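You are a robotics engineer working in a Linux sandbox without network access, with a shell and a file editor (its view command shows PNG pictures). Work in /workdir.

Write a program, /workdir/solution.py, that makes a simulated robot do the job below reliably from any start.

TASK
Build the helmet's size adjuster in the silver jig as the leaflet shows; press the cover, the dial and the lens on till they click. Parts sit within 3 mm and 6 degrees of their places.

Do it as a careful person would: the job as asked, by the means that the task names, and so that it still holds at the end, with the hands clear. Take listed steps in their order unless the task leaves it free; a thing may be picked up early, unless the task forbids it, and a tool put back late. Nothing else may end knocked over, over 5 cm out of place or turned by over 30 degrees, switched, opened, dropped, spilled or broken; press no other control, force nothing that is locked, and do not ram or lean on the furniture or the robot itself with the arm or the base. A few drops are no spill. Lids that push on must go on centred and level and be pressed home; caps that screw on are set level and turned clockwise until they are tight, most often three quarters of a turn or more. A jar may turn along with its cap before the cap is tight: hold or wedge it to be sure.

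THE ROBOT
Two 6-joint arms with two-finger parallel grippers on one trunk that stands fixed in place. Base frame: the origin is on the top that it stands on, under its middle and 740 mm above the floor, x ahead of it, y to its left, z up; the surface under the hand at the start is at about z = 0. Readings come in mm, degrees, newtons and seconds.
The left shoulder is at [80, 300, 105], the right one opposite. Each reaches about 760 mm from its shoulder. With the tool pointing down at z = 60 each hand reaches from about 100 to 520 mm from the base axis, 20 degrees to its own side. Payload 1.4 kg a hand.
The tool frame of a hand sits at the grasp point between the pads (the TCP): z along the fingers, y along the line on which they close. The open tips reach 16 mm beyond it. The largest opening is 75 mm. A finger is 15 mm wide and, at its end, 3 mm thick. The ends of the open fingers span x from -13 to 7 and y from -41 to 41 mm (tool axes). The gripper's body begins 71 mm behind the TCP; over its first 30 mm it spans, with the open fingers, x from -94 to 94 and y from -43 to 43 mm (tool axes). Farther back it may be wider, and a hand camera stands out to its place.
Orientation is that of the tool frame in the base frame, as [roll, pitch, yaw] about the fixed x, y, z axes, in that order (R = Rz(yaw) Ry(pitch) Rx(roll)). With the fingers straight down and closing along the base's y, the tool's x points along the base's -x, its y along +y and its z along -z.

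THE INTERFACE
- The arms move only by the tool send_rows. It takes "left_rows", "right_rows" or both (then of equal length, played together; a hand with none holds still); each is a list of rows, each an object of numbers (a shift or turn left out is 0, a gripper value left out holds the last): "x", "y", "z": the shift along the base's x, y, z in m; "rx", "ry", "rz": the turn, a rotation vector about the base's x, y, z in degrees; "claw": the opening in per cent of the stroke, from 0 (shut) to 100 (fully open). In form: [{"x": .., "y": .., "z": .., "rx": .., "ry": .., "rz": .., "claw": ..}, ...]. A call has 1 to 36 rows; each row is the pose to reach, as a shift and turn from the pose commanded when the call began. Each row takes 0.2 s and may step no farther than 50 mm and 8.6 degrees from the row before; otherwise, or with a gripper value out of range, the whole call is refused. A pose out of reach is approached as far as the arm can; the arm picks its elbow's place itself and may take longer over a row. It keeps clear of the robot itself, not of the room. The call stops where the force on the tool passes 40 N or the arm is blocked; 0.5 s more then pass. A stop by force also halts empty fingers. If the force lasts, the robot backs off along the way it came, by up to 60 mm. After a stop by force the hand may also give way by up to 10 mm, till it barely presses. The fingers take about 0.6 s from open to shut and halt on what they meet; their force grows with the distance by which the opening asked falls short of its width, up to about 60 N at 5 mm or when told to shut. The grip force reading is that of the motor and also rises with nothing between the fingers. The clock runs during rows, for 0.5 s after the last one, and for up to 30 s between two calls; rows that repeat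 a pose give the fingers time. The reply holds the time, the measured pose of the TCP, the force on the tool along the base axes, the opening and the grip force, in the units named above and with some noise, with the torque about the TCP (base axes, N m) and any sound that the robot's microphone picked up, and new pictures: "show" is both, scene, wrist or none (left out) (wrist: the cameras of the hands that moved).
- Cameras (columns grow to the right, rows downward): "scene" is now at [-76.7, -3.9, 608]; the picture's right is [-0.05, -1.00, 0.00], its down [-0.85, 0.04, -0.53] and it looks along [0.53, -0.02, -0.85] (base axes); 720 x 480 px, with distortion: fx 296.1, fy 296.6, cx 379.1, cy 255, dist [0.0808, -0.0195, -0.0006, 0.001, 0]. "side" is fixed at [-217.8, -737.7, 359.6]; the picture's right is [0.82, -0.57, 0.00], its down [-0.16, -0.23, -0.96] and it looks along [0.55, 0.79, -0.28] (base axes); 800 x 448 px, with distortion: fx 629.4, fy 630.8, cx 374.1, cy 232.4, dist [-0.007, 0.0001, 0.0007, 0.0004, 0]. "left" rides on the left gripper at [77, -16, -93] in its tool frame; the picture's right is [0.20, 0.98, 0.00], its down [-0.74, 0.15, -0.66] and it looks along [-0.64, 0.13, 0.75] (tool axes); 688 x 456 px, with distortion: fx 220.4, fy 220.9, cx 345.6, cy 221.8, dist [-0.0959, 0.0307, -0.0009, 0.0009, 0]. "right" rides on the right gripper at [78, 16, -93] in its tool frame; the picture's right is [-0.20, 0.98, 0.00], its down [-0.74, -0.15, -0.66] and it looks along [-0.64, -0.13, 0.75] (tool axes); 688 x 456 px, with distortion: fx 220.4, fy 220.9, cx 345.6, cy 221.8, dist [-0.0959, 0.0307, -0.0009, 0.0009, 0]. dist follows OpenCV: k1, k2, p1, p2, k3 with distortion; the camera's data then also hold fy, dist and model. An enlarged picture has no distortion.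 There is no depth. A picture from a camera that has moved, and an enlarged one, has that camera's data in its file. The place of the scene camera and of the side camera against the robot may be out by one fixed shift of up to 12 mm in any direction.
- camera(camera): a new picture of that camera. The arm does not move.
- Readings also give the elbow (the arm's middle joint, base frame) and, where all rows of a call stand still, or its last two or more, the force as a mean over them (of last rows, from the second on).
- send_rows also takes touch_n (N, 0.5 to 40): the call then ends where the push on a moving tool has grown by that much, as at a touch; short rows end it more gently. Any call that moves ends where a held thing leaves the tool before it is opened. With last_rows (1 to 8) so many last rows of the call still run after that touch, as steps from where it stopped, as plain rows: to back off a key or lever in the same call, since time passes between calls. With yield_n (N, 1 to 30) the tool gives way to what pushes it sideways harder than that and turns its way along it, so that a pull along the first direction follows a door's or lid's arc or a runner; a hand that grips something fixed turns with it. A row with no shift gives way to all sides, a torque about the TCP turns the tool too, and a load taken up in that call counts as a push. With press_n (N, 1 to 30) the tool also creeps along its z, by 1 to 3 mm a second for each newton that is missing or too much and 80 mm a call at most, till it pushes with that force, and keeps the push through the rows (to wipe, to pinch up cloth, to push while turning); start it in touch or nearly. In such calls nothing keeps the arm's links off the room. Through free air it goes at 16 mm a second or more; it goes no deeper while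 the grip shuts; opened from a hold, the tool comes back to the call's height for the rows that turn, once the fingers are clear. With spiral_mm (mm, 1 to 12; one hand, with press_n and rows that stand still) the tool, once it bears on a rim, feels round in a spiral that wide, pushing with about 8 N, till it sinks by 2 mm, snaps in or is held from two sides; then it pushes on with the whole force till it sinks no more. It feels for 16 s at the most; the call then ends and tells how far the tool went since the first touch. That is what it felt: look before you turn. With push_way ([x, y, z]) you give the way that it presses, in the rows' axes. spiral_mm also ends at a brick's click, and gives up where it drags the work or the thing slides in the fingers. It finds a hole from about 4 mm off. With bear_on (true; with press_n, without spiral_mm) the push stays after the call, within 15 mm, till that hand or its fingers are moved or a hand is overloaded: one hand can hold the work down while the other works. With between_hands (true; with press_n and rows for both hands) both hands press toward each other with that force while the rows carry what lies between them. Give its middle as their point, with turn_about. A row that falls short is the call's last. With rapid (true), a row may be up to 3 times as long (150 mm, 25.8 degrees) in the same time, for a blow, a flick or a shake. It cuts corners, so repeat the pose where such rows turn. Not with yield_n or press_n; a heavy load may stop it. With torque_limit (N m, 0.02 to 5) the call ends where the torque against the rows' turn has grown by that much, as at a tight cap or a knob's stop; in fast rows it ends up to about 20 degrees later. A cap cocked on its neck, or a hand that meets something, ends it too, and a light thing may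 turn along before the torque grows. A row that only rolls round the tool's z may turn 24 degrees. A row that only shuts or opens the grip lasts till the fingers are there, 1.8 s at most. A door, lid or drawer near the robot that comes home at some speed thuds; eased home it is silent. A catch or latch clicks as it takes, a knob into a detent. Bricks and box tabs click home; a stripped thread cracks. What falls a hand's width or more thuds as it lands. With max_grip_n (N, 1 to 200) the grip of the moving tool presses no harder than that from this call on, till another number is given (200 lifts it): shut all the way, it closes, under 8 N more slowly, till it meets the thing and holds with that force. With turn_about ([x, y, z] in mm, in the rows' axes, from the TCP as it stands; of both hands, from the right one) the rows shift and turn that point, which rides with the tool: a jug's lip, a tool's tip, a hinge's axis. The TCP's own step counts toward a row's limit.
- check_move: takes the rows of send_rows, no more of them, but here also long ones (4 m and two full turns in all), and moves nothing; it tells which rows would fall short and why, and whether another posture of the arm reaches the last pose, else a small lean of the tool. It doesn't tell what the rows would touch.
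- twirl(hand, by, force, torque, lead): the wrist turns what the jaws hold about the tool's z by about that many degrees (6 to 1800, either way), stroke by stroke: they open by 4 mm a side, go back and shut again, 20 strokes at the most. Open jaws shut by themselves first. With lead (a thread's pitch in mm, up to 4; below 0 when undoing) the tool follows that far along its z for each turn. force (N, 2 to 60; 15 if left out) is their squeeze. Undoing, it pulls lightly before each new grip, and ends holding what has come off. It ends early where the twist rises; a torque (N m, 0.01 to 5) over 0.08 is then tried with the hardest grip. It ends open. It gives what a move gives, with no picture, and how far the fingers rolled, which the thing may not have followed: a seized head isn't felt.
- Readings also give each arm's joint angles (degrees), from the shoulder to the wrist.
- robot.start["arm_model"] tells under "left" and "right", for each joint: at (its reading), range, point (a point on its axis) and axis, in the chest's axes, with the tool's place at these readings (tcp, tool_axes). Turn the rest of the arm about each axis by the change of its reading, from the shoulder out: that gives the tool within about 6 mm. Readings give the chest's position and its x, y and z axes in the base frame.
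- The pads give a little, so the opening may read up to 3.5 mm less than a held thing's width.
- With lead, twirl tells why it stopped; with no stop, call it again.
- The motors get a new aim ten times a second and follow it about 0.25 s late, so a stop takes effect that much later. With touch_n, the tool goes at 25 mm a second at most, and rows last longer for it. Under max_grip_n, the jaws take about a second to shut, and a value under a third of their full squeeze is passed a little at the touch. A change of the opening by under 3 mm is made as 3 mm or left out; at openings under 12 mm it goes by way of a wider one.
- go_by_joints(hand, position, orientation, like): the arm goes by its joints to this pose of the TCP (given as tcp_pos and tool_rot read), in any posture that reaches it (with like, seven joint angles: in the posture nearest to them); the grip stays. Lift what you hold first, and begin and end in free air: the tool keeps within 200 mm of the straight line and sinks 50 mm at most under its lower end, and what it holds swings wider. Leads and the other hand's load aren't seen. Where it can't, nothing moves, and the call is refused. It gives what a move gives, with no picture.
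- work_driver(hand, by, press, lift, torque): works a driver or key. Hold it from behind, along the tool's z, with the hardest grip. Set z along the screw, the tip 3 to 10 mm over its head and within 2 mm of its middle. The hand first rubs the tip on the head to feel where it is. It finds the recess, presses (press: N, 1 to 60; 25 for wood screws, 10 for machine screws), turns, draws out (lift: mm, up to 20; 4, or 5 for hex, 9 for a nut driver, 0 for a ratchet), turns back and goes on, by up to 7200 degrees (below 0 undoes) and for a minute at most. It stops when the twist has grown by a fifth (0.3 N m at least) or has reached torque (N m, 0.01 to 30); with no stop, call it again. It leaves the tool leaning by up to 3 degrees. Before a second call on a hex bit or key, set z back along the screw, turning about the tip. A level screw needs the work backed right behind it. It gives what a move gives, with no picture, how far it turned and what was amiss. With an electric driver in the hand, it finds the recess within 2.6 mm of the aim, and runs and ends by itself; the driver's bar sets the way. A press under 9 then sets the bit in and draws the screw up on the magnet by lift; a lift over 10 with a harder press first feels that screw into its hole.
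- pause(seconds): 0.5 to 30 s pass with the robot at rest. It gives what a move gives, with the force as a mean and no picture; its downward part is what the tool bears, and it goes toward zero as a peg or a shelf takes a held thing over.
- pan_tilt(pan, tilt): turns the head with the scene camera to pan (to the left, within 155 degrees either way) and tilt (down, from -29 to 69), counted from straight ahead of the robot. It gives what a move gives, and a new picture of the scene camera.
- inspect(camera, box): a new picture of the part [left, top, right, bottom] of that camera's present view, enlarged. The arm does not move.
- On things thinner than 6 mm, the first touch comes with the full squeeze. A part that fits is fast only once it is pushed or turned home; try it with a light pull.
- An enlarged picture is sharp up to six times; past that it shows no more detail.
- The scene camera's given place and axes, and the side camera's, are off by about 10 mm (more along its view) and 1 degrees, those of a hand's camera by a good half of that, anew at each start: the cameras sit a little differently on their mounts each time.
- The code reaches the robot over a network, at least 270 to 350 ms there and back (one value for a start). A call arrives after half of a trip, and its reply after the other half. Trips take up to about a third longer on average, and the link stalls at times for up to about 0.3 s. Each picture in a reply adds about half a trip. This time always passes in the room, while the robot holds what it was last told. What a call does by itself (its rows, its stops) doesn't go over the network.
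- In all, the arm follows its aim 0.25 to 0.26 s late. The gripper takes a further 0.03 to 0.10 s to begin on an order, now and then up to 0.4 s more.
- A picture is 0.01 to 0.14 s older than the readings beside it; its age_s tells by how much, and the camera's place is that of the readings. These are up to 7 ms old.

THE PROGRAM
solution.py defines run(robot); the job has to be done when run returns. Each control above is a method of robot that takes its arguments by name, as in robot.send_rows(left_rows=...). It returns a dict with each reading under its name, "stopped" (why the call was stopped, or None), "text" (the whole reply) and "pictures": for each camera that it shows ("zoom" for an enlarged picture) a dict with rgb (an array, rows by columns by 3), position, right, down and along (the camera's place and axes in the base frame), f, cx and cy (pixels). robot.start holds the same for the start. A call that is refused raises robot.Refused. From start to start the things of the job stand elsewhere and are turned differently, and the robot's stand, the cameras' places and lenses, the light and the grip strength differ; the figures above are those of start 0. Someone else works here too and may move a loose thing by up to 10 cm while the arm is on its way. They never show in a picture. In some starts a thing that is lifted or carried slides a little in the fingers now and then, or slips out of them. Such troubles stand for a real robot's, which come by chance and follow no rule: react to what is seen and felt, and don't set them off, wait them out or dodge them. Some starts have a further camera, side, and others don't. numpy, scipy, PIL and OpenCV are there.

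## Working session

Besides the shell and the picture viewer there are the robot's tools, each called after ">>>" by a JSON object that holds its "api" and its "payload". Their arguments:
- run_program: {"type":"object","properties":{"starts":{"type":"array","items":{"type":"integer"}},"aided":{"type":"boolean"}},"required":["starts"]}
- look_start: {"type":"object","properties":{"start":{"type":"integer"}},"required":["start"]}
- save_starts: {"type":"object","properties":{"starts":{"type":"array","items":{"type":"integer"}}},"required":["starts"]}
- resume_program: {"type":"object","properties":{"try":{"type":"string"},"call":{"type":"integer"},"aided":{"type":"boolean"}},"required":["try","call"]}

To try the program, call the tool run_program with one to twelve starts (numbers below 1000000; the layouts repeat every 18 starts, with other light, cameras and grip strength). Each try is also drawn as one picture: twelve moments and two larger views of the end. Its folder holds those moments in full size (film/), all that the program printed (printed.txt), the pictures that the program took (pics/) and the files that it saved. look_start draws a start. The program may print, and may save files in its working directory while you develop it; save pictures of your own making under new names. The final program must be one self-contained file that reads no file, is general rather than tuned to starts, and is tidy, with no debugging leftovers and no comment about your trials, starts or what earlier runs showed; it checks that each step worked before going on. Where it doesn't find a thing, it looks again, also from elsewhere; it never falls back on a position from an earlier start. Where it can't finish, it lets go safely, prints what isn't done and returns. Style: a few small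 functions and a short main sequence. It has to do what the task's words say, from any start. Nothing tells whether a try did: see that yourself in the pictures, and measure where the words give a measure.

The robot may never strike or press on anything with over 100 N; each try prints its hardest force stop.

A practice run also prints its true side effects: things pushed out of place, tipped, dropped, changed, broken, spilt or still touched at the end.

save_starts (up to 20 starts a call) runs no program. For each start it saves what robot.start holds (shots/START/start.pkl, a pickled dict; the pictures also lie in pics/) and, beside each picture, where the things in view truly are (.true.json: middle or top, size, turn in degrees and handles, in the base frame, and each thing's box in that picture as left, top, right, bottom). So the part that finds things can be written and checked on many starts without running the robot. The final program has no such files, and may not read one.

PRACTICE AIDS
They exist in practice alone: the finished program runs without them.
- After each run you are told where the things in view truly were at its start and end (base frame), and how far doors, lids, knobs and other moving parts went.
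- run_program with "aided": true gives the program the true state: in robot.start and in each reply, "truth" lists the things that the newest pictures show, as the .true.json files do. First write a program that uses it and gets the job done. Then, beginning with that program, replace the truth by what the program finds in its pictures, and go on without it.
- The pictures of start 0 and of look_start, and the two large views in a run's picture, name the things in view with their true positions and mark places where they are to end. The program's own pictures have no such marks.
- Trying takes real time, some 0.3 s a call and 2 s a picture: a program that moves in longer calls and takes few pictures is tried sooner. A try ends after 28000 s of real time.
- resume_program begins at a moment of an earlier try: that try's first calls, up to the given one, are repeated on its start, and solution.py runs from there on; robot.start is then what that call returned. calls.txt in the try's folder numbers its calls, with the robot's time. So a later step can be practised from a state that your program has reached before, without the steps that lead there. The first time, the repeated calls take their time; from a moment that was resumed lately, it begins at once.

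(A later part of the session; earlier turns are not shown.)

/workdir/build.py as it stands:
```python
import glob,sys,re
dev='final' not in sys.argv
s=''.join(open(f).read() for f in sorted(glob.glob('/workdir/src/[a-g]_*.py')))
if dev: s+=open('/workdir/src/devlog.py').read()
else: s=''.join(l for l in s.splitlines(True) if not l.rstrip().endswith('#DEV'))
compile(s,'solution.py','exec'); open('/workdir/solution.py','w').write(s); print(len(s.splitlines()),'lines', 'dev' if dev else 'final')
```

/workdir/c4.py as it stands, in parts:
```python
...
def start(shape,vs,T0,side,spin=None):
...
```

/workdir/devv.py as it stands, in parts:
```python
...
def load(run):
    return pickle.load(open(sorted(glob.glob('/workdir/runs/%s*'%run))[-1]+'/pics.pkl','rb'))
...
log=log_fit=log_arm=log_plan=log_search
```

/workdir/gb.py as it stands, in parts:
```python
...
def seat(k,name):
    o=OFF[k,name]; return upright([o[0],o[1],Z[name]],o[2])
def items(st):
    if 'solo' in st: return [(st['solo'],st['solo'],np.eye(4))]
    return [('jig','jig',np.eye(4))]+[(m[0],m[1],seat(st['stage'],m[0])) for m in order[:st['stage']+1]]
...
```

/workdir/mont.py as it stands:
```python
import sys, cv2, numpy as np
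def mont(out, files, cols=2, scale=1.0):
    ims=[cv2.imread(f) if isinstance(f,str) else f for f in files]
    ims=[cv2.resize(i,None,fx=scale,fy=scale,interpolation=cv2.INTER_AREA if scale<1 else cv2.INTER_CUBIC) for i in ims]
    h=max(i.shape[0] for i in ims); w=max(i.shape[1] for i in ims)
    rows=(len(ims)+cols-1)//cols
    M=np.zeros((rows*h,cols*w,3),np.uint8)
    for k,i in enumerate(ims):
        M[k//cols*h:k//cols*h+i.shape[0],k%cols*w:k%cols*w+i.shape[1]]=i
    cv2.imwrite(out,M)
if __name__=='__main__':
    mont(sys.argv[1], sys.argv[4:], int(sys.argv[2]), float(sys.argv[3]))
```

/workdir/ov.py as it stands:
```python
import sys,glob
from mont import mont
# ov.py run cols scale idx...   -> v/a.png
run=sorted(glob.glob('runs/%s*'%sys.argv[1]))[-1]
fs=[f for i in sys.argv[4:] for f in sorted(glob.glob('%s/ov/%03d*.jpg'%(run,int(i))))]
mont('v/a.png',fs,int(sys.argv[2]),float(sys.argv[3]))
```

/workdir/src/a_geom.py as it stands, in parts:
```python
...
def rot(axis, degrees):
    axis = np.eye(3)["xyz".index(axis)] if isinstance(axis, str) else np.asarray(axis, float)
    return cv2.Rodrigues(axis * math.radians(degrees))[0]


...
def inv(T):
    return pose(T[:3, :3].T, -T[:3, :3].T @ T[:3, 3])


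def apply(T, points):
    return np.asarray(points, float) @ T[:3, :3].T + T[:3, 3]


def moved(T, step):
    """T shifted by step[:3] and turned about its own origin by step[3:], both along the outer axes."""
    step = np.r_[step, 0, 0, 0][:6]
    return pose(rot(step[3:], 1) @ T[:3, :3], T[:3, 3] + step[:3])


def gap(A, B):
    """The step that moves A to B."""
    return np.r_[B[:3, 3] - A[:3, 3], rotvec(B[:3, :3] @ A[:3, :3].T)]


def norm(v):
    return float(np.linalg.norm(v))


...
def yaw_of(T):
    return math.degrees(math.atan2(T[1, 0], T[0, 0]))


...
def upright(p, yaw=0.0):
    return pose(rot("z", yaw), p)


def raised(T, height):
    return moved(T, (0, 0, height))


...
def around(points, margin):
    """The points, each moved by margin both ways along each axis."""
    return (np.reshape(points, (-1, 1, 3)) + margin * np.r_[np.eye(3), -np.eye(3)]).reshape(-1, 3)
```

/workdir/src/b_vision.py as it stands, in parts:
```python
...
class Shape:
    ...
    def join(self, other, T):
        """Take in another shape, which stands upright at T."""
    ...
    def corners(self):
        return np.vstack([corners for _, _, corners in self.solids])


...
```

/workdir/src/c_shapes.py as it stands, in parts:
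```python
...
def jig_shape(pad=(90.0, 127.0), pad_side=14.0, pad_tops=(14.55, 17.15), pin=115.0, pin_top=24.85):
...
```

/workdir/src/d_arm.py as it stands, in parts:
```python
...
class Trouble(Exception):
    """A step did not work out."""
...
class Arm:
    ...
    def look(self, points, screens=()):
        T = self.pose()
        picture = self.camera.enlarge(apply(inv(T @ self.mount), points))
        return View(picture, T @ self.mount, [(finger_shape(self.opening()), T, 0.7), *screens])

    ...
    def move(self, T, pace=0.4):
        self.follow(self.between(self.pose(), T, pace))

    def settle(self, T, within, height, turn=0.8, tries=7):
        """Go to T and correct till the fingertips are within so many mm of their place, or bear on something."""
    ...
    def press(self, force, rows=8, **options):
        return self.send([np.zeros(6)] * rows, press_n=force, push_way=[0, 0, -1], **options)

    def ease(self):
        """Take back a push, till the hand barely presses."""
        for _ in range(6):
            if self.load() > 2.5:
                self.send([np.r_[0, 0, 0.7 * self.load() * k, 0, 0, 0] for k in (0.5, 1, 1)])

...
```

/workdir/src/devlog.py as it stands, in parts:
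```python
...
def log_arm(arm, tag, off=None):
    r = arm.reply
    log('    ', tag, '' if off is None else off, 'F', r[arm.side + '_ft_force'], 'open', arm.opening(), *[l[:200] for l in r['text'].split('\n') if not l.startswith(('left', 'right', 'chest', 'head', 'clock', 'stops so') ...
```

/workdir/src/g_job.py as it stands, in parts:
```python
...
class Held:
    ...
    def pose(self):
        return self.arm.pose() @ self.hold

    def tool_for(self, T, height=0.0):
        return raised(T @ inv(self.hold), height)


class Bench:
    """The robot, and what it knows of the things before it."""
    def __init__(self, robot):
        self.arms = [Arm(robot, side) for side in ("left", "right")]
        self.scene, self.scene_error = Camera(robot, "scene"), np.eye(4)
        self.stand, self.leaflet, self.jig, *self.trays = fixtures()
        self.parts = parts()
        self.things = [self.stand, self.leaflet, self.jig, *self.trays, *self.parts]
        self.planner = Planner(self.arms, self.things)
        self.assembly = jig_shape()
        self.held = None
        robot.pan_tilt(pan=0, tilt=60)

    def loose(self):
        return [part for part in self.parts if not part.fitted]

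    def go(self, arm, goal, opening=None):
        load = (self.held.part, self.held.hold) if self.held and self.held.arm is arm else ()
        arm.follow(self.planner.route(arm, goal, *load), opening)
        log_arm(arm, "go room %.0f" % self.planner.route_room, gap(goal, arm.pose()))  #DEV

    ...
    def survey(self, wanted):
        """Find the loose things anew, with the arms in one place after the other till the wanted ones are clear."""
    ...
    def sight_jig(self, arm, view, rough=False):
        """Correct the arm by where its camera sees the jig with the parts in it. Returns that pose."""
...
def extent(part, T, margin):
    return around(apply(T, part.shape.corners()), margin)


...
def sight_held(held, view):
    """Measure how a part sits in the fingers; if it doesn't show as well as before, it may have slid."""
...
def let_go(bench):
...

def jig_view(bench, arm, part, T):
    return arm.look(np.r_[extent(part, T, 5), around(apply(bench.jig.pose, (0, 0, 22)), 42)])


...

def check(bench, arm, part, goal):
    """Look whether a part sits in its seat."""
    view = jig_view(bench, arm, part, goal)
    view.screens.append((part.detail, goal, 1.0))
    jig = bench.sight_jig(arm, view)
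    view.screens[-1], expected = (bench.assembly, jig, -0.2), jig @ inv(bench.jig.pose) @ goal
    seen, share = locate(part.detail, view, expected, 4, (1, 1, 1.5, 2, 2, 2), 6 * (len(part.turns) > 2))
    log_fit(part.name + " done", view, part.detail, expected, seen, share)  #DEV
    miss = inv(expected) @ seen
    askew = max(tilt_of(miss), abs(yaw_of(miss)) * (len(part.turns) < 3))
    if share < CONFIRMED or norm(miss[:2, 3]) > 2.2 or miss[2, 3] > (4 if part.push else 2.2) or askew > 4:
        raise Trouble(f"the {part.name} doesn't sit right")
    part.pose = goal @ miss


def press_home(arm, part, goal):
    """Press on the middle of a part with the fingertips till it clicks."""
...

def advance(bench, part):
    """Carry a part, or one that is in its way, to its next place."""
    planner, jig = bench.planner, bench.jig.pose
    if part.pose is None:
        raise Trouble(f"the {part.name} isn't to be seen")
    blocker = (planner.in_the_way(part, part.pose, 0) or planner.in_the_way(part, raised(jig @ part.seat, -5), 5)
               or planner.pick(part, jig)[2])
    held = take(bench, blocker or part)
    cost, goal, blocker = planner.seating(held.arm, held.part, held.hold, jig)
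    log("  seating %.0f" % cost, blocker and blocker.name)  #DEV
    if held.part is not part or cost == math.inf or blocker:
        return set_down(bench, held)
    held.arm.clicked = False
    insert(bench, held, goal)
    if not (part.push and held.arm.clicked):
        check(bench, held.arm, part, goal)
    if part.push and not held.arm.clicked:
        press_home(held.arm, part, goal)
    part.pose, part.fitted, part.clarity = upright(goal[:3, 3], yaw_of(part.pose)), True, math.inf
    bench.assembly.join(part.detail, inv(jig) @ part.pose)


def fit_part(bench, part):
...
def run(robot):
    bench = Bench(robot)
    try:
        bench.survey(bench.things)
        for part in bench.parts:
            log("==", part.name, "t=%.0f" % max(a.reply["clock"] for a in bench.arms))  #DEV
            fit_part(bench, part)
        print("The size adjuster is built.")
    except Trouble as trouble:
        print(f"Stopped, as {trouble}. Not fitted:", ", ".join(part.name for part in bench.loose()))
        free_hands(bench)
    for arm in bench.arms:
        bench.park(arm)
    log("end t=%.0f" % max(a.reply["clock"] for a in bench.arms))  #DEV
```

View /workdir/v/a.png

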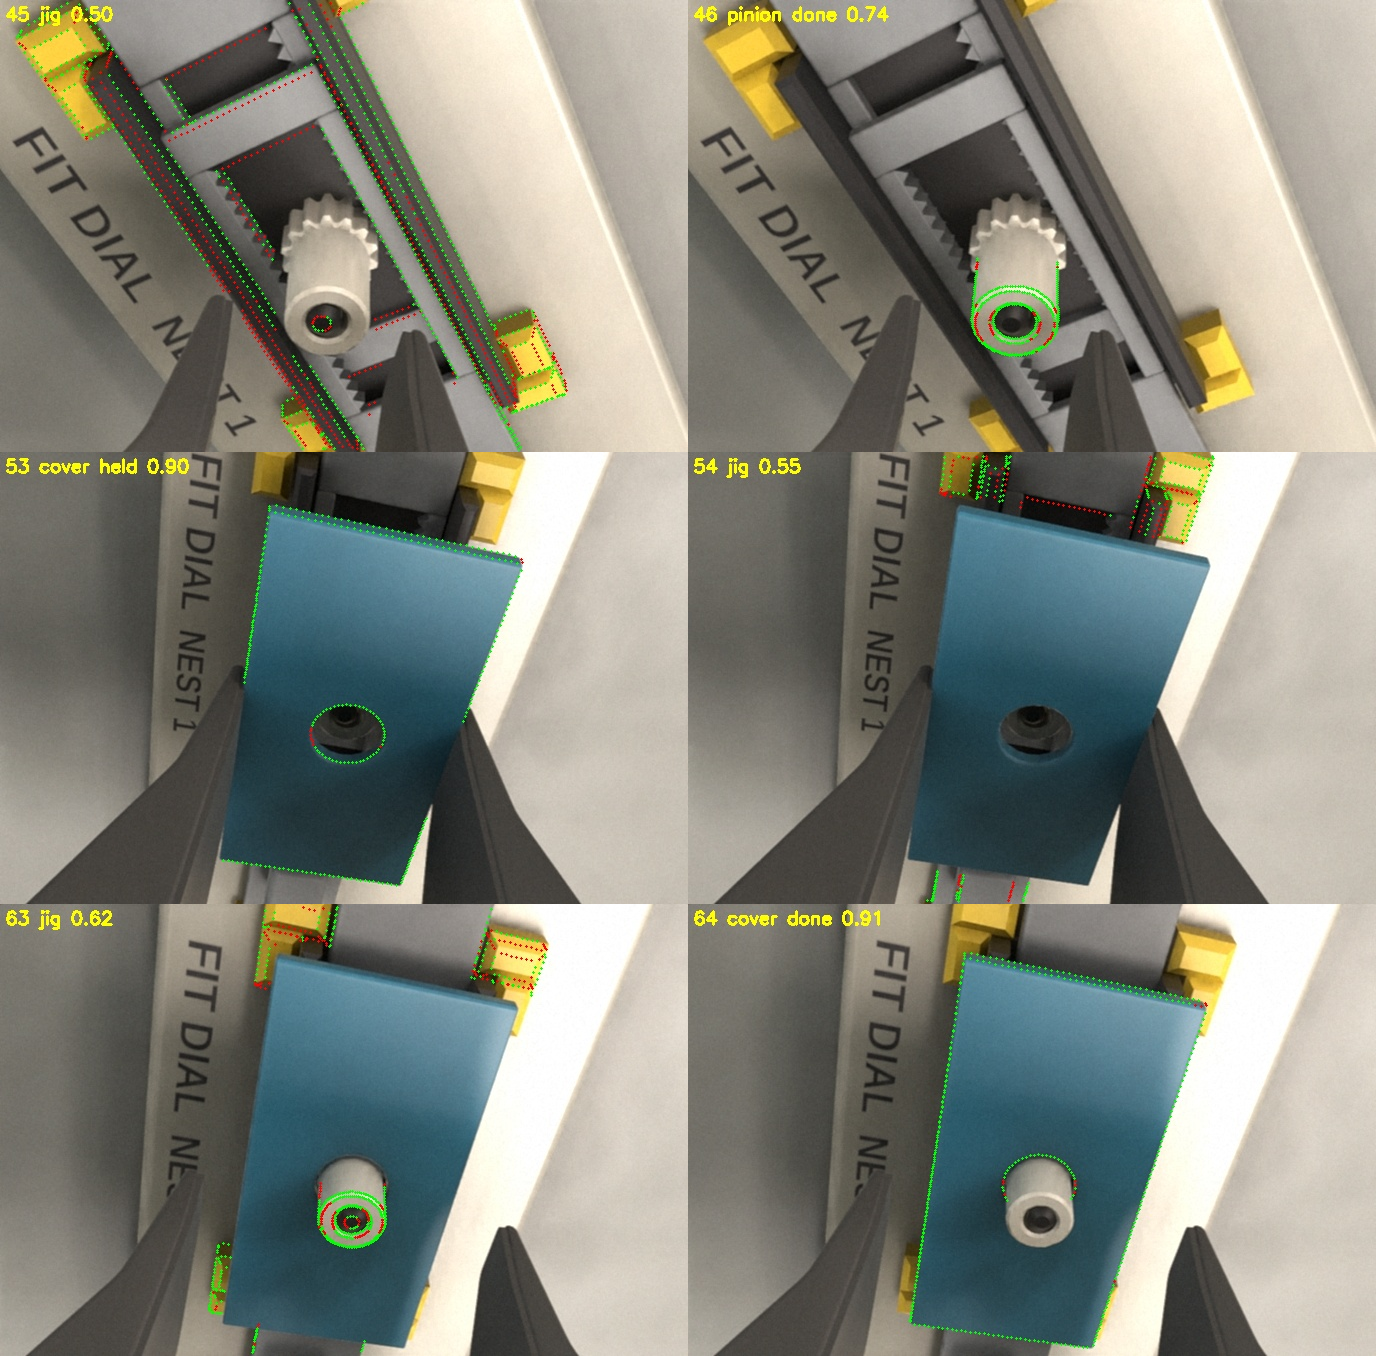

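```bash
cd /workdir && cut -c1-130 runs/011_start39/log.txt | grep -E "==|jig|done|ready|down|press|spiral" | sed -n '1,200p' | sed '/== pinion/,/== ratchet/{/== ratchet/!d}'
```

```text
  #1 search leaflet 5.1 (522,36,-1 t1); jig 4.0 (340,60,-0 t0); rail tray 4.6 (421,340,-1 t1); peg tray 5.6 (403,-219,0 t0); housi
== housing t=11
  #2 jig 0.81 [ 0.3 17.8 -4.9  3.6  3.0  1.7] at [340.4  77.8  -4.9] tilt 5
  #10 jig 0.83 [-1.7 -0.8  0.2 -0.0 -0.2  0.1] at [338.4  59.3   0.2] tilt 0
  #12 jig 0.76 [-0.1 -0.3  0.4 -0.1  0.1 -0.1] at [340.0  59.7   0.4] tilt 0
     ready [ 0.5 -0.3  9.0  0.2  0.0  0.0] F [1.4, -0.7, -0.3] open 31.0
     down 4 [-0.9  1.1  5.6  0.3  0.1  0.0] F [1.5, 0.5, 0.2] open 31.0
     down 0 [ 0.2  0.3  1.4 -0.3 -0.2 -0.2] F [0.6, -0.4, 0.4] open 31.0
     press [ 0.3 -0.1 -0.3 -0.3 -0.5 -0.1] F [2.3, -1.8, 6.6] open 31.0
  #13 jig 0.80 [ 0.8  1.3 -0.8  0.3  0.0  0.3] at [340.9  61.3  -0.8] tilt 0
  #14 housing done 0.50 [ 0.3 -0.5 -0.2  0.0 -0.7 -0.3] at [341.2  60.7  11.0] tilt 1
== left band t=110
  #19 jig 0.74 [ 1.1  0.4  0.4  0.1 -0.2 -0.1] at [341.2  60.4   0.4] tilt 0
  #21 jig 0.73 [ 0.0 -0.2  0.0 -0.0 -0.0 -0.1] at [340.1  59.8   0.0] tilt 0
     ready [-0.0  0.3 13.5 -0.1 -0.6  0.1] F [0.5, -0.3, -0.1] open 12.9
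     down 9 [ 0.5  0.4  7.6  0.2 -0.1  0.2] F [-0.5, 0.0, 1.0] open 12.9
     down 4 [0.5 0.3 4.4 0.3 0.2 0.1] F [0.2, 0.9, 0.4] open 12.9
     down 0 [-0.1 -0.1 -0.2  0.0  0.1  0.1] F [1.1, -0.9, 2.1] open 12.9
     press [ 0.1 -0.0 -0.3 -0.2 -0.3  0.1] F [-0.6, -1.8, 5.4] open 12.9
  #22 jig 0.65 [-0.3  0.6  0.2  0.1 -0.0  0.2] at [339.8  60.6   0.2] tilt 0
  #23 left band done 0.75 [ 0.1  0.6  0.1  0.2  0.6 -0.0] at [339.8 111.5  15.2] tilt 1
== right band t=143
  #29 jig 0.59 [-1.1 -0.6 -0.8 -0.4 -0.1 -0.4] at [339.0  59.4  -0.8] tilt 0
  #31 jig 0.59 [-0.6 -0.6  0.0  0.0  0.1 -0.1] at [339.4  59.5   0.0] tilt 0
  #33 jig 0.57 [ 0.5  1.7  1.1 -0.1  0.2  0.2] at [340.6  61.7   1.1] tilt 0
  #35 jig 0.60 [ 0.3 -0.6 -0.5  0.1  0.2  0.0] at [340.4  59.5  -0.5] tilt 0
     ready [-0.1 -0.1 10.0 -0.3 -0.1  0.0] F [-1.7, 1.2, -0.5] open 12.9
     down 5 [-0.0 -0.1  6.9 -0.1 -0.0 -0.1] F [-0.8, 0.7, -0.1] open 12.9
     down 0 [ 0.4 -0.1  1.1 -0.1 -0.0 -0.1] F [-0.8, -0.3, 0.6] open 12.9
     press [ 0.7 -0.1  0.3 -0.3 -0.4 -0.1] F [3.5, -6.1, 6.5] open 12.9
  #36 jig 0.56 [-0.1 -0.0  0.1  0.3  0.3  0.1] at [340.0  60.0   0.1] tilt 0
  #37 right band done 0.74 [-0.3  0.9  0.3 -0.1 -0.2  0.1] at [339.8  10.4  17.5] tilt 0
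== ratchet ring t=397
  #65 jig 0.70 [-2.8  4.5  2.1  1.3  1.3 -0.3] at [337.3  64.5   2.1] tilt 2
  #70 jig 0.55 [ 0.0  1.2  1.6  0.5 -0.5 -0.1] at [340.1  61.2   1.6] tilt 1
  #72 jig 0.59 [-0.3  0.8 -0.0  0.0 -0.2  0.1] at [339.8  60.8  -0.0] tilt 0
     ready [-0.3  0.2 14.8 -0.0  0.4 -0.2] F [-0.1, -0.3, -0.2] open 22.4
     down 10 [-0.7 -0.4 11.1 -0.2  0.6  0.1] F [0.1, 1.1, 0.4] open 22.4
     down 5 [-0.1  0.6  3.3  0.1 -0.1  0.1] F [4.2, 4.5, 0.5] open 22.4
     down 0 [ 0.5 -1.9  1.0 -0.1  0.1 -0.1] F [-2.8, -3.9, -0.7] open 22.4
     press [ 0.5 -0.1 -0.7  0.3 -0.5 -0.0] F [1.1, 2.8, 4.3] open 22.4
  #73 jig 0.58 [-0.1 -0.3 -0.6  1.0 -0.2 -0.5] at [340.0  59.7  -0.6] tilt 1
  #74 ratchet ring done 0.78 [ 0.7 -0.0  0.2 -0.7 -0.1  0.4] at [340.6  59.3  25.5] tilt 0
== spacer t=458
  #80 jig 0.47 [-0.8  0.7 -0.4 -0.1  0.5  0.2] at [339.3  60.8  -0.4] tilt 1
  #82 jig 0.52 [ 1.1 -0.7  0.6 -0.4  1.0  0.1] at [341.2  59.3   0.6] tilt 1
  #84 jig 0.51 [-0.3 -0.4 -0.3  0.0  0.0  0.0] at [339.8  59.6  -0.3] tilt 0
     ready [ 0.0 -0.1  7.3 -0.4  0.1  0.1] F [-0.1, -0.1, -0.1] open 17.5
     down 4 [-0.5 -1.2  2.8 -0.5  0.2  0.1] F [0.1, 1.6, 0.5] open 17.5
     down 0 [-0.4  0.1  2.3  0.0  0.1  0.1] F [0.6, 1.0, 0.1] open 17.5
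     press [-0.2  0.1  1.8  0.2 -0.0  0.1] F [2.2, 3.6, 4.7] open 17.5
  #85 jig 0.48 [-0.0  0.5  0.4  0.3 -0.9 -0.2] at [340.1  60.5   0.4] tilt 1
  #86 spacer done 0.74 [-0.1 -0.1  0.6 -0.9 -0.3 -3.0] at [339.5  60.2  33.8] tilt 1
== dial t=527
  #91 jig 0.56 [-0.8 -1.1 -1.8  0.3  2.1  0.4] at [339.3  58.9  -1.8] tilt 2
  #93 jig 0.64 [ 0.3 -0.7 -0.7 -0.5 -0.2 -0.3] at [340.3  59.3  -0.7] tilt 1
     ready [-0.0 -0.2 13.2  0.5 -0.2  0.1] F [-0.4, 0.1, 0.3] open 34.6
     down 9 [0.1 0.1 8.5 0.1 0.2 0.1] F [-0.8, -0.7, -0.5] open 34.6
     down 5 [0.4 0.4 5.1 0.1 0.2 0.0] F [0.9, 0.6, 0.3] open 34.6
     down 0 [-0.5  0.4  1.4  0.2  0.1  0.1] F [2.4, 2.5, 2.2] open 34.6
     press [-0.6  0.8  0.7  0.8 -0.3 -0.0] F [0.5, 0.0, 5.1] open 34.6
  #94 jig 0.57 [-0.1 -1.3 -0.1  0.0  0.4  0.0] at [340.0  58.7  -0.1] tilt 0
  #95 dial done 0.67 [ 0.0  0.1  1.2 -0.7 -1.7  6.0] at [340.2  58.8  28.0] tilt 1
== lamp board t=598
  #100 jig 0.50 [ 0.7 -1.7  2.5 -1.0  1.9  0.2] at [340.8  58.3   2.5] tilt 2
  #102 jig 0.51 [-2.0 -0.8 -1.0  0.1  0.4 -0.1] at [338.1  59.2  -1.0] tilt 0
  #104 jig 0.49 [ 0.8 -0.0  0.9 -0.1 -0.2  0.1] at [340.9  60.0   0.9] tilt 0
     ready [-0.2  0.1  6.8  0.7 -0.5 -0.1] F [0.2, -0.5, 0.9] open 19.1
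     down 4 [ 0.0 -0.6  5.4 -0.1 -0.0 -0.1] F [-0.3, -0.2, 1.0] open 19.1
     down 0 [ 0.1  0.1  0.6 -0.1 -0.0 -0.1] F [0.0, 1.0, 1.5] open 19.1
     press [-0.2 -0.1  0.2 -0.2 -0.1 -0.1] F [2.8, -1.9, 8.2] open 19.1
  #105 jig 0.53 [ 0.0  1.4 -0.1  0.0  0.2  0.1] at [340.1  61.4  -0.1] tilt 0
  #106 lamp board done 0.83 [-0.8  0.3  0.3 -0.2  0.5 -0.0] at [339.4  61.7  42.0] tilt 1
== lens t=664
  #111 jig 0.58 [ 0.4  1.2 -0.0 -1.2 -1.9  0.0] at [340.5  61.2  -0.0] tilt 2
  #113 jig 0.64 [ 0.1 -0.1  0.2 -0.1 -0.1  0.1] at [340.2  59.9   0.2] tilt 0
     ready [0.2 0.2 9.8 0.5 0.1 0.0] F [0.6, 0.7, 1.0] open 27.7
     down 5 [-0.2 -0.5  5.8 -0.0  0.0  0.1] F [1.5, 0.1, 0.4] open 27.7
     down 0 [ 0.4  0.4  2.9  0.2 -0.2  0.1] F [0.1, 0.5, -0.9] open 27.7
     press [ 0.3  0.9  0.7  0.6 -0.4  0.1] F [0.3, 0.5, 5.7] open 27.7
  #114 jig 0.59 [ 0.0 -0.7 -0.7 -0.2  0.6 -0.1] at [340.1  59.3  -0.7] tilt 1
  #115 lens done 0.79 [ 0.2  0.6  2.1  0.4 -0.7  3.0] at [340.7  60.1  47.3] tilt 0
```

```bash
cd /workdir && python ov.py 011 3 0.75 10 12 14 15 21 23 24 25 33 35 36 37; sed -n 180,192p runs/011_start39/calls.txt | cut -c1-200
```

```text
180 277.7 s send_rows
181 278.9 s send_rows
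182 280.1 s send_rows
183 281.4 s send_rows
184 282.6 s send_rows
185 283.9 s send_rows
186 285.3 s send_rows
187 287.8 s send_rows
188 305.0 s send_rows
189 306.5 s send_rows
190 307.9 s send_rows
191 309.3 s send_rows
192 310.8 s send_rows
```

View /workdir/v/a.png

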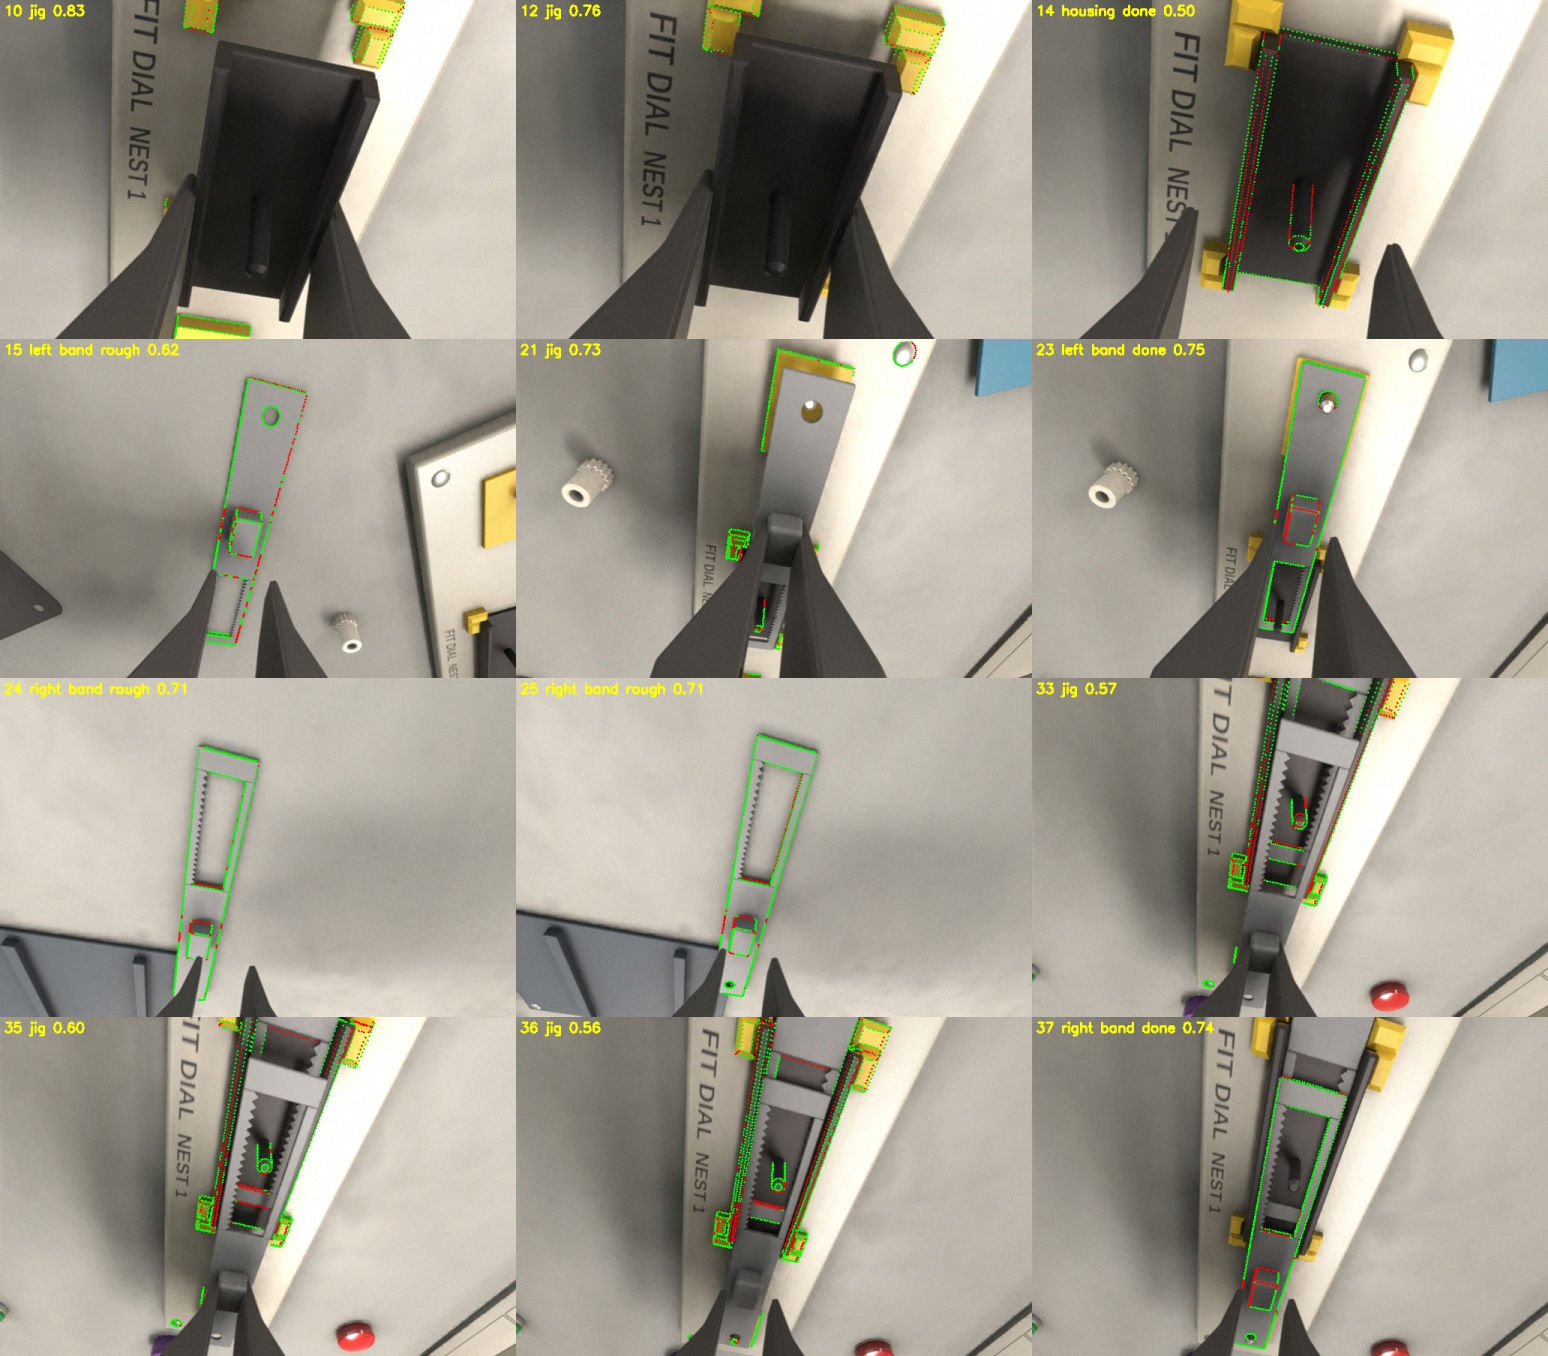

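```bash
cd /workdir
cat > solution.py <<'EOF'
def show(tag, r):
    print(tag, r['clock'], r['left_tcp_pos'], r['left_tool_rot'], r['left_ft_force'], r['stopped'], [l for l in r['text'].split('\n') if 'went' in l or 'heard' in l])
def run(robot):
    show('start', robot.start)
    z = dict(x=0, y=0, z=0)
    r = robot.send_rows(left_rows=[z]*8, press_n=6, push_way=[0,0,-1], spiral_mm=7); show('spiral7', r)
    r = robot.send_rows(left_rows=[z]*4, show='wrist'); show('rest', r)
EOF
```

```text
(no output)
```

>>> {"api": "resume_program", "payload": {"try": "011_start39", "call": 187}}

```text
start 39: the program ran to its end; ended at 307 s after 2 calls; force stops 0; side effects: dial cover is still touched; picture: runs/012_start39/film.png
truly, at the start (base frame, mm): adjuster housing middle [446.0, 44.0, 13.0], turned 96.0 degrees; toothed band middle [213.0, 195.0, 7.0], turned -128.0 degrees; toothed band middle [328.0, 425.0, 10.0], turned 179.0 degrees; pinion middle [323.0, 54.0, 24.0], turned 148.0 degrees; ratchet ring middle [415.0, -180.0, 10.0], turned -87.0 degrees; brass spacer middle [405.0, -280.0, 17.0], turned -90.0 degrees; lamp board middle [159.0, -110.0, 5.0], turned 172.0 degrees; adjuster cover middle [430.0, 221.0, 5.0], turned 26.0 degrees; ribbed dial middle [307.0, -128.0, 10.0], turned 119.0 degrees; lamp lens middle [454.0, -64.0, 6.0], turned 17.0 degrees; leaflet middle [616.0, 42.0, 133.0], turned -86.0 degrees
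truly, at the end (base frame, mm): adjuster housing middle [341.0, 60.0, 25.0], turned 90.0 degrees; toothed band middle [340.0, 111.0, 22.0], turned -90.0 degrees; toothed band middle [340.0, 10.0, 25.0], turned 90.0 degrees; pinion middle [341.0, 59.0, 26.0], turned 66.0 degrees; ratchet ring middle [415.0, -180.0, 10.0], turned -87.0 degrees; brass spacer middle [405.0, -280.0, 17.0], turned -90.0 degrees; lamp board middle [159.0, -110.0, 5.0], turned 172.0 degrees; adjuster cover middle [342.0, 60.0, 36.0], turned -89.0 degrees; ribbed dial middle [307.0, -128.0, 10.0], turned 119.0 degrees; lamp lens middle [454.0, -64.0, 6.0], turned 17.0 degrees; leaflet middle [616.0, 42.0, 133.0], turned -86.0 degrees
start 287.8 [345.0, 72.8, 49.0] [-177.7, -3.2, 92.1] [2.1, -1.5, 8.0] None []
spiral7 304.8 [345.8, 70.9, 50.1] [-176.1, -5.5, 92.4] [-3.1, 3.0, 7.6] None ['the left tool went since the first touch: [1.5, -0.2, 0.2]']
rest 306.5 [345.9, 70.8, 50.1] [-176.1, -5.4, 92.4] [-1.8, 2.2, 8.2] None []
```

```bash
cd /workdir && python - <<'EOF'
import re
p='src/g_job.py'; s=open(p).read()
old=s[s.index('def jig_view'):s.index('def check(')]
new='''PROBES = [rot("z", a) @ (r, 0, 0) for r, angles in ((0, (0, 0)), (1.2, (0, 120, 240, 60, 180, 300)),
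                                                     (2.2, (30, 150, 270, 90, 210, 330))) for a in angles]


def jig_view(bench, arm, part, T):
    reach = 42 if len(part.turns) > 2 else 75
    return arm.look(np.r_[extent(part, T, 5), around(apply(bench.jig.pose, (0, 0, 22)), reach)])


def align(bench, held, goal, height):
    """Bring the held part to this height over its seat, and look at both. Returns how much that told."""
    held.arm.settle(held.tool_for(goal, height), 1.2, 1.5, 1.0, tries=4)
    before, view = held.pose(), jig_view(bench, held.arm, held.part, held.pose())
    sight_held(held, view)
    view.screens.append((held.part.detail, held.pose(), 1.0))
    bench.sight_jig(held.arm, view)
    return norm(gap(before, held.pose()))


def lower(held, goal):
    """Lower the held part till it bears on something. Returns whether it went into its seat."""
    arm, entry = held.arm, held.part.entry
    limit = goal[2, 3] + (3.5 if held.part.push else 2.5)
    arm.settle(held.tool_for(goal, entry + 3), 0.5, 1.2, 0.4, tries=5)
    log_arm(arm, "ready", gap(goal, held.pose()))  #DEV
    for height in np.linspace(entry + 3, 0, math.ceil(entry / 6 + 1.5))[1:]:
        if arm.load() < 4:
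            arm.move(held.tool_for(goal, height), 0.15)
            log_arm(arm, "down %.0f" % height, gap(goal, held.pose()))  #DEV
    arm.press(6)
    log_arm(arm, "press", gap(goal, held.pose()))  #DEV
    return held.pose()[2, 3] < limit


def insert(bench, held, goal):
    """Put the held part into its seat and let go of it. If it catches, lift it and try a little to the side."""
    arm, part = held.arm, held.part
    hover = max(part.entry + 16, bench.assembly.corners()[:, 2].max() - goal[2, 3] + 10)
    bench.go(arm, held.tool_for(goal, hover))
    align(bench, held, goal, hover)
    for offset in PROBES:
        log("  probe", offset)  #DEV
        for _ in range(3):
            if align(bench, held, goal, part.entry + 4) < 2.0:
                break
        if lower(held, moved(goal, offset + bench.play * (part.seat[0, 3] == 0))):
            part.pose = held.pose()
            return let_go(bench)
        arm.ease()
        arm.move(raised(arm.pose(), 5))
    raise Trouble(f"the {part.name} won't go in")


'''
s=s.replace(old,new)
s=s.replace('''    part.pose = goal @ miss
''','''    part.pose = goal @ miss
    if part.seat[0, 3] == 0:
        bench.play = 0.7 * gap(goal, part.pose)[:3] * (1, 1, 0)
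''')
s=s.replace('''        self.assembly = jig_shape()
''','''        self.assembly = jig_shape()
        self.play = np.zeros(3)  # how far the middle of the stack is off that of the jig
''')
s=s.replace('''    part.pose, part.fitted, part.clarity = upright(goal[:3, 3], yaw_of(part.pose)), True, math.inf
''','''    middle = goal[:3, 3] + 0.7 * gap(goal, part.pose)[:3] * (1, 1, 0)
    part.pose, part.fitted, part.clarity = upright(middle, yaw_of(part.pose)), True, math.inf
''')
s=s.replace('''            advance(bench, part)
        except''','''            snapshot(bench, part)  #DEV
            advance(bench, part)
        except''')
s=s.replace('''    bench = Bench(robot)
    try:
        bench.survey(bench.things)
        for part in bench.parts:''','''    robot = Counted(robot)  #DEV
    if RESUME: return resume(robot)  #DEV
    bench = Bench(robot)
    try:
        bench.survey(bench.things)
        for part in bench.parts:''')
open(p,'w').write(s)
d=open('src/devlog.py').read()
d+='''
RESUME = None
class Counted:
    """counts calls"""
    def __init__(s, r): s.r, s.n, s.start, s.Refused = r, 0, r.start, r.Refused
    def __getattr__(s, k):
        f = getattr(s.r, k)
        def g(*a, **kw):
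            out = f(*a, **kw); s.n += 1
            extra = [l[:160] for l in out.get('text', '').split('\\n') if l.startswith('heard') or 'stopped' in l and 'None' not in l]
            if out.get('stopped') or extra: log('      ! call', s.n, k, out.get('stopped'), extra)
            return out
        return g
def snapshot(bench, part):
    robot = bench.arms[0].robot
    strip = lambda r: {k: v for k, v in r.items() if k != 'pictures'}
    st = dict(things={t.name: {k: getattr(t, k) for k in ('pose', 'clarity', 'misses', 'fitted') if hasattr(t, k)} for t in bench.things},
              arms=[dict(reply=strip(a.reply), error=a.error, oriented=a.oriented, mount=a.mount) for a in bench.arms],
              bench={k: getattr(bench, k) for k in ('scene_error', 'play')}, n=robot.n)
    os.makedirs('ov', exist_ok=True)
    if not os.path.exists('ov/start.pkl'): pickle.dump(bench.start_ if hasattr(bench, 'start_') else dict(robot.start), open('ov/start.pkl', 'wb'))
    pickle.dump(st, open('ov/state%04d.pkl' % robot.n, 'wb')); log('  snapshot call', robot.n)
def resume(robot):
    folder, n = RESUME
    st = pickle.load(open('%s/ov/state%04d.pkl' % (folder, n), 'rb'))
    robot.start = pickle.load(open(folder + '/ov/start.pkl', 'rb')); robot.n = n
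    bench = Bench(robot)
    for t in bench.things: t.__dict__.update(st['things'][t.name])
    for a, d in zip(bench.arms, st['arms']): a.__dict__.update(d)
    bench.__dict__.update(st['bench'])
    for p in bench.parts:
        if p.fitted: bench.assembly.join(p.detail, inv(bench.jig.pose) @ p.pose)
    for part in bench.loose()[:STEPS]:
        log('==', part.name); fit_part(bench, part)
'''
open('src/devlog.py','w').write(d)
b=open('build.py').read()
b=b.replace("compile(s,","if 'resume' in sys.argv:\n    i=sys.argv.index('resume'); s+='RESUME=(%r,%s); STEPS=%s\\n'%(sorted(glob.glob('/workdir/runs/%s*'%sys.argv[i+1]))[-1],sys.argv[i+2],sys.argv[i+3])\ncompile(s,")
open('build.py','w').write(b)
EOF
python build.py; grep -n "log_search=\|^log=" devv.py
```

```text
1522 lines dev
121:log=log_fit=log_arm=log_plan=log_search
```

>>> {"api": "run_program", "payload": {"starts": [36,38,40,47]}}

```text
start 36: the program ran to its end; ended at 653 s after 402 calls; force stops 0; side effects: none; picture: runs/013_start36/film.png
truly, at the start (base frame, mm): adjuster housing middle [345.0, 199.0, 13.0], turned 91.0 degrees; toothed band middle [251.0, 63.0, 7.0], turned -122.0 degrees; toothed band middle [241.0, 295.0, 14.0], turned 41.0 degrees; pinion middle [449.0, 28.0, 12.0], turned -58.0 degrees; ratchet ring middle [396.0, -274.0, 10.0], turned -101.0 degrees; brass spacer middle [405.0, -380.0, 17.0], turned -90.0 degrees; lamp board middle [434.0, -124.0, 5.0], turned 56.0 degrees; adjuster cover middle [184.0, 300.0, 5.0], turned 14.0 degrees; ribbed dial middle [224.0, -299.0, 10.0], turned 139.0 degrees; lamp lens middle [519.0, -299.0, 6.0], turned 172.0 degrees; leaflet middle [640.0, -38.0, 133.0], turned -101.0 degrees
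truly, at the end (base frame, mm): adjuster housing middle [340.0, -40.0, 25.0], turned 90.0 degrees; toothed band middle [340.0, 11.0, 22.0], turned -90.0 degrees; toothed band middle [340.0, -90.0, 25.0], turned 90.0 degrees; pinion middle [341.0, -40.0, 27.0], turned -81.0 degrees; ratchet ring middle [341.0, -40.0, 30.0], turned -35.0 degrees; lamp board middle [340.0, -40.0, 47.0], turned -101.0 degrees; adjuster cover middle [340.0, -40.0, 21.0], turned 90.0 degrees; ribbed dial middle [340.0, -40.0, 36.0], turned -158.0 degrees; lamp lens middle [340.0, -40.0, 52.0], turned -124.0 degrees
The size adjuster is built.

start 38: the program ran to its end; ended at 938 s after 429 calls; force stops 0; side effects: none; picture: runs/013_start38/film.png
truly, at the start (base frame, mm): adjuster housing middle [451.0, 122.0, 13.0], turned 73.0 degrees; toothed band middle [416.0, 341.0, 11.0], turned -164.0 degrees; toothed band middle [162.0, 407.0, 7.0], turned -138.0 degrees; pinion middle [420.0, -70.0, 12.0], turned -129.0 degrees; ratchet ring middle [407.0, -180.0, 10.0], turned -94.0 degrees; brass spacer middle [405.0, -280.0, 17.0], turned -90.0 degrees; lamp board middle [225.0, -91.0, 5.0], turned 4.0 degrees; adjuster cover middle [157.0, 479.0, 5.0], turned -92.0 degrees; ribbed dial middle [212.0, 98.0, 10.0], turned -41.0 degrees; lamp lens middle [272.0, -126.0, 6.0], turned -172.0 degrees; leaflet middle [634.0, 78.0, 133.0], turned -88.0 degrees
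truly, at the end (base frame, mm): adjuster housing middle [340.0, 60.0, 25.0], turned 90.0 degrees; toothed band middle [339.0, 110.0, 22.0], turned -90.0 degrees; toothed band middle [162.0, 407.0, 7.0], turned -138.0 degrees; pinion middle [420.0, -70.0, 12.0], turned -129.0 degrees; ratchet ring middle [407.0, -180.0, 10.0], turned -94.0 degrees; brass spacer middle [405.0, -280.0, 17.0], turned -90.0 degrees; lamp board middle [225.0, -91.0, 5.0], turned 4.0 degrees; adjuster cover middle [165.0, 576.0, 5.0], turned -78.0 degrees; ribbed dial middle [212.0, 98.0, 10.0], turned -41.0 degrees; lamp lens middle [272.0, -126.0, 6.0], turned -172.0 degrees
Trying again, as the right band isn't where it was.
Trying again, as the right band isn't where it was.
Trying again, as the right band isn't where it was.
Trying again, as the right band isn't where it was.
Trying again, as the place of the right band is unclear.
Trying again, as the right band isn't where it was.
Trying again, as the right band isn't where it was.
Trying again, as the right band is out of reach.
Trying again, as the right band isn't where it was.
Trying again, as the right band is out of reach.
Stopped, as the right band could not be fitted. Not fitted: right band, pinion, cover, ratchet ring, spacer, dial, lamp board, lens

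start 40: the program ran to its end; ended at 879 s after 520 calls; force stops 0; side effects: none; picture: runs/013_start40/film.png
truly, at the start (base frame, mm): adjuster housing middle [35.0, 147.0, 13.0], turned 32.0 degrees; toothed band middle [231.0, 352.0, 15.0], turned 164.0 degrees; toothed band middle [401.0, 317.0, 10.0], turned 1.0 degrees; pinion middle [190.0, 60.0, 12.0], turned -9.0 degrees; ratchet ring middle [305.0, -270.0, 18.0], turned -90.0 degrees; brass spacer middle [305.0, -330.0, 17.0], turned -90.0 degrees; lamp board middle [237.0, -194.0, 5.0], turned 112.0 degrees; adjuster cover middle [159.0, 224.0, 5.0], turned 172.0 degrees; ribbed dial middle [107.0, 60.0, 10.0], turned 20.0 degrees; lamp lens middle [377.0, -351.0, 6.0], turned 170.0 degrees; leaflet middle [547.0, -65.0, 133.0], turned -95.0 degrees
truly, at the end (base frame, mm): adjuster housing middle [240.0, 10.0, 25.0], turned 90.0 degrees; toothed band middle [240.0, 61.0, 22.0], turned -90.0 degrees; toothed band middle [240.0, -40.0, 25.0], turned 89.0 degrees; pinion middle [240.0, 9.0, 27.0], turned -66.0 degrees; ratchet ring middle [240.0, 9.0, 30.0], turned -19.0 degrees; brass spacer middle [240.0, 9.0, 36.0], turned -37.0 degrees; lamp board middle [241.0, 10.0, 47.0], turned 174.0 degrees; adjuster cover middle [240.0, 10.0, 21.0], turned 90.0 degrees; ribbed dial middle [240.0, 10.0, 36.0], turned 36.0 degrees; lamp lens middle [240.0, 10.0, 52.0], turned -69.0 degrees
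Trying again, as the left band doesn't sit right.
The size adjuster is built.

start 47: the program ran to its end; ended at 914 s after 422 calls; force stops 0; side effects: none; picture: runs/013_start47/film.png
truly, at the start (base frame, mm): adjuster housing middle [519.0, 191.0, 13.0], turned -102.0 degrees; toothed band middle [181.0, -150.0, 14.0], turned 19.0 degrees; toothed band middle [189.0, 159.0, 7.0], turned 101.0 degrees; pinion middle [313.0, -322.0, 7.0], turned -85.0 degrees; ratchet ring middle [352.0, -388.0, 14.0], turned -86.0 degrees; brass spacer middle [355.0, -430.0, 17.0], turned -90.0 degrees; lamp board middle [255.0, -429.0, 5.0], turned 113.0 degrees; adjuster cover middle [195.0, 256.0, 5.0], turned 160.0 degrees; ribbed dial middle [183.0, -43.0, 10.0], turned -114.0 degrees; lamp lens middle [431.0, -391.0, 6.0], turned 166.0 degrees; leaflet middle [559.0, -90.0, 133.0], turned -90.0 degrees
truly, at the end (base frame, mm): adjuster housing middle [290.0, -90.0, 25.0], turned -90.0 degrees; toothed band middle [291.0, -40.0, 22.0], turned -90.0 degrees; toothed band middle [291.0, -141.0, 25.0], turned 89.0 degrees; pinion middle [313.0, -322.0, 7.0], turned -85.0 degrees; ratchet ring middle [352.0, -388.0, 14.0], turned -86.0 degrees; brass spacer middle [355.0, -430.0, 17.0], turned -90.0 degrees; lamp board middle [255.0, -429.0, 5.0], turned 113.0 degrees; adjuster cover middle [195.0, 256.0, 5.0], turned 160.0 degrees; ribbed dial middle [183.0, -43.0, 10.0], turned -114.0 degrees; lamp lens middle [431.0, -391.0, 6.0], turned 166.0 degrees
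Trying again, as the pinion is out of reach.
Trying again, as the pinion is out of reach.
Trying again, as the pinion is out of reach.
Trying again, as the pinion is out of reach.
Trying again, as the pinion is out of reach.
Trying again, as the pinion is out of reach.
Trying again, as the pinion is out of reach.
Trying again, as the pinion is out of reach.
Trying again, as the pinion is out of reach.
Trying again, as the pinion is out of reach.
Stopped, as the pinion could not be fitted. Not fitted: pinion, cover, ratchet ring, spacer, dial, lamp board, lens
```

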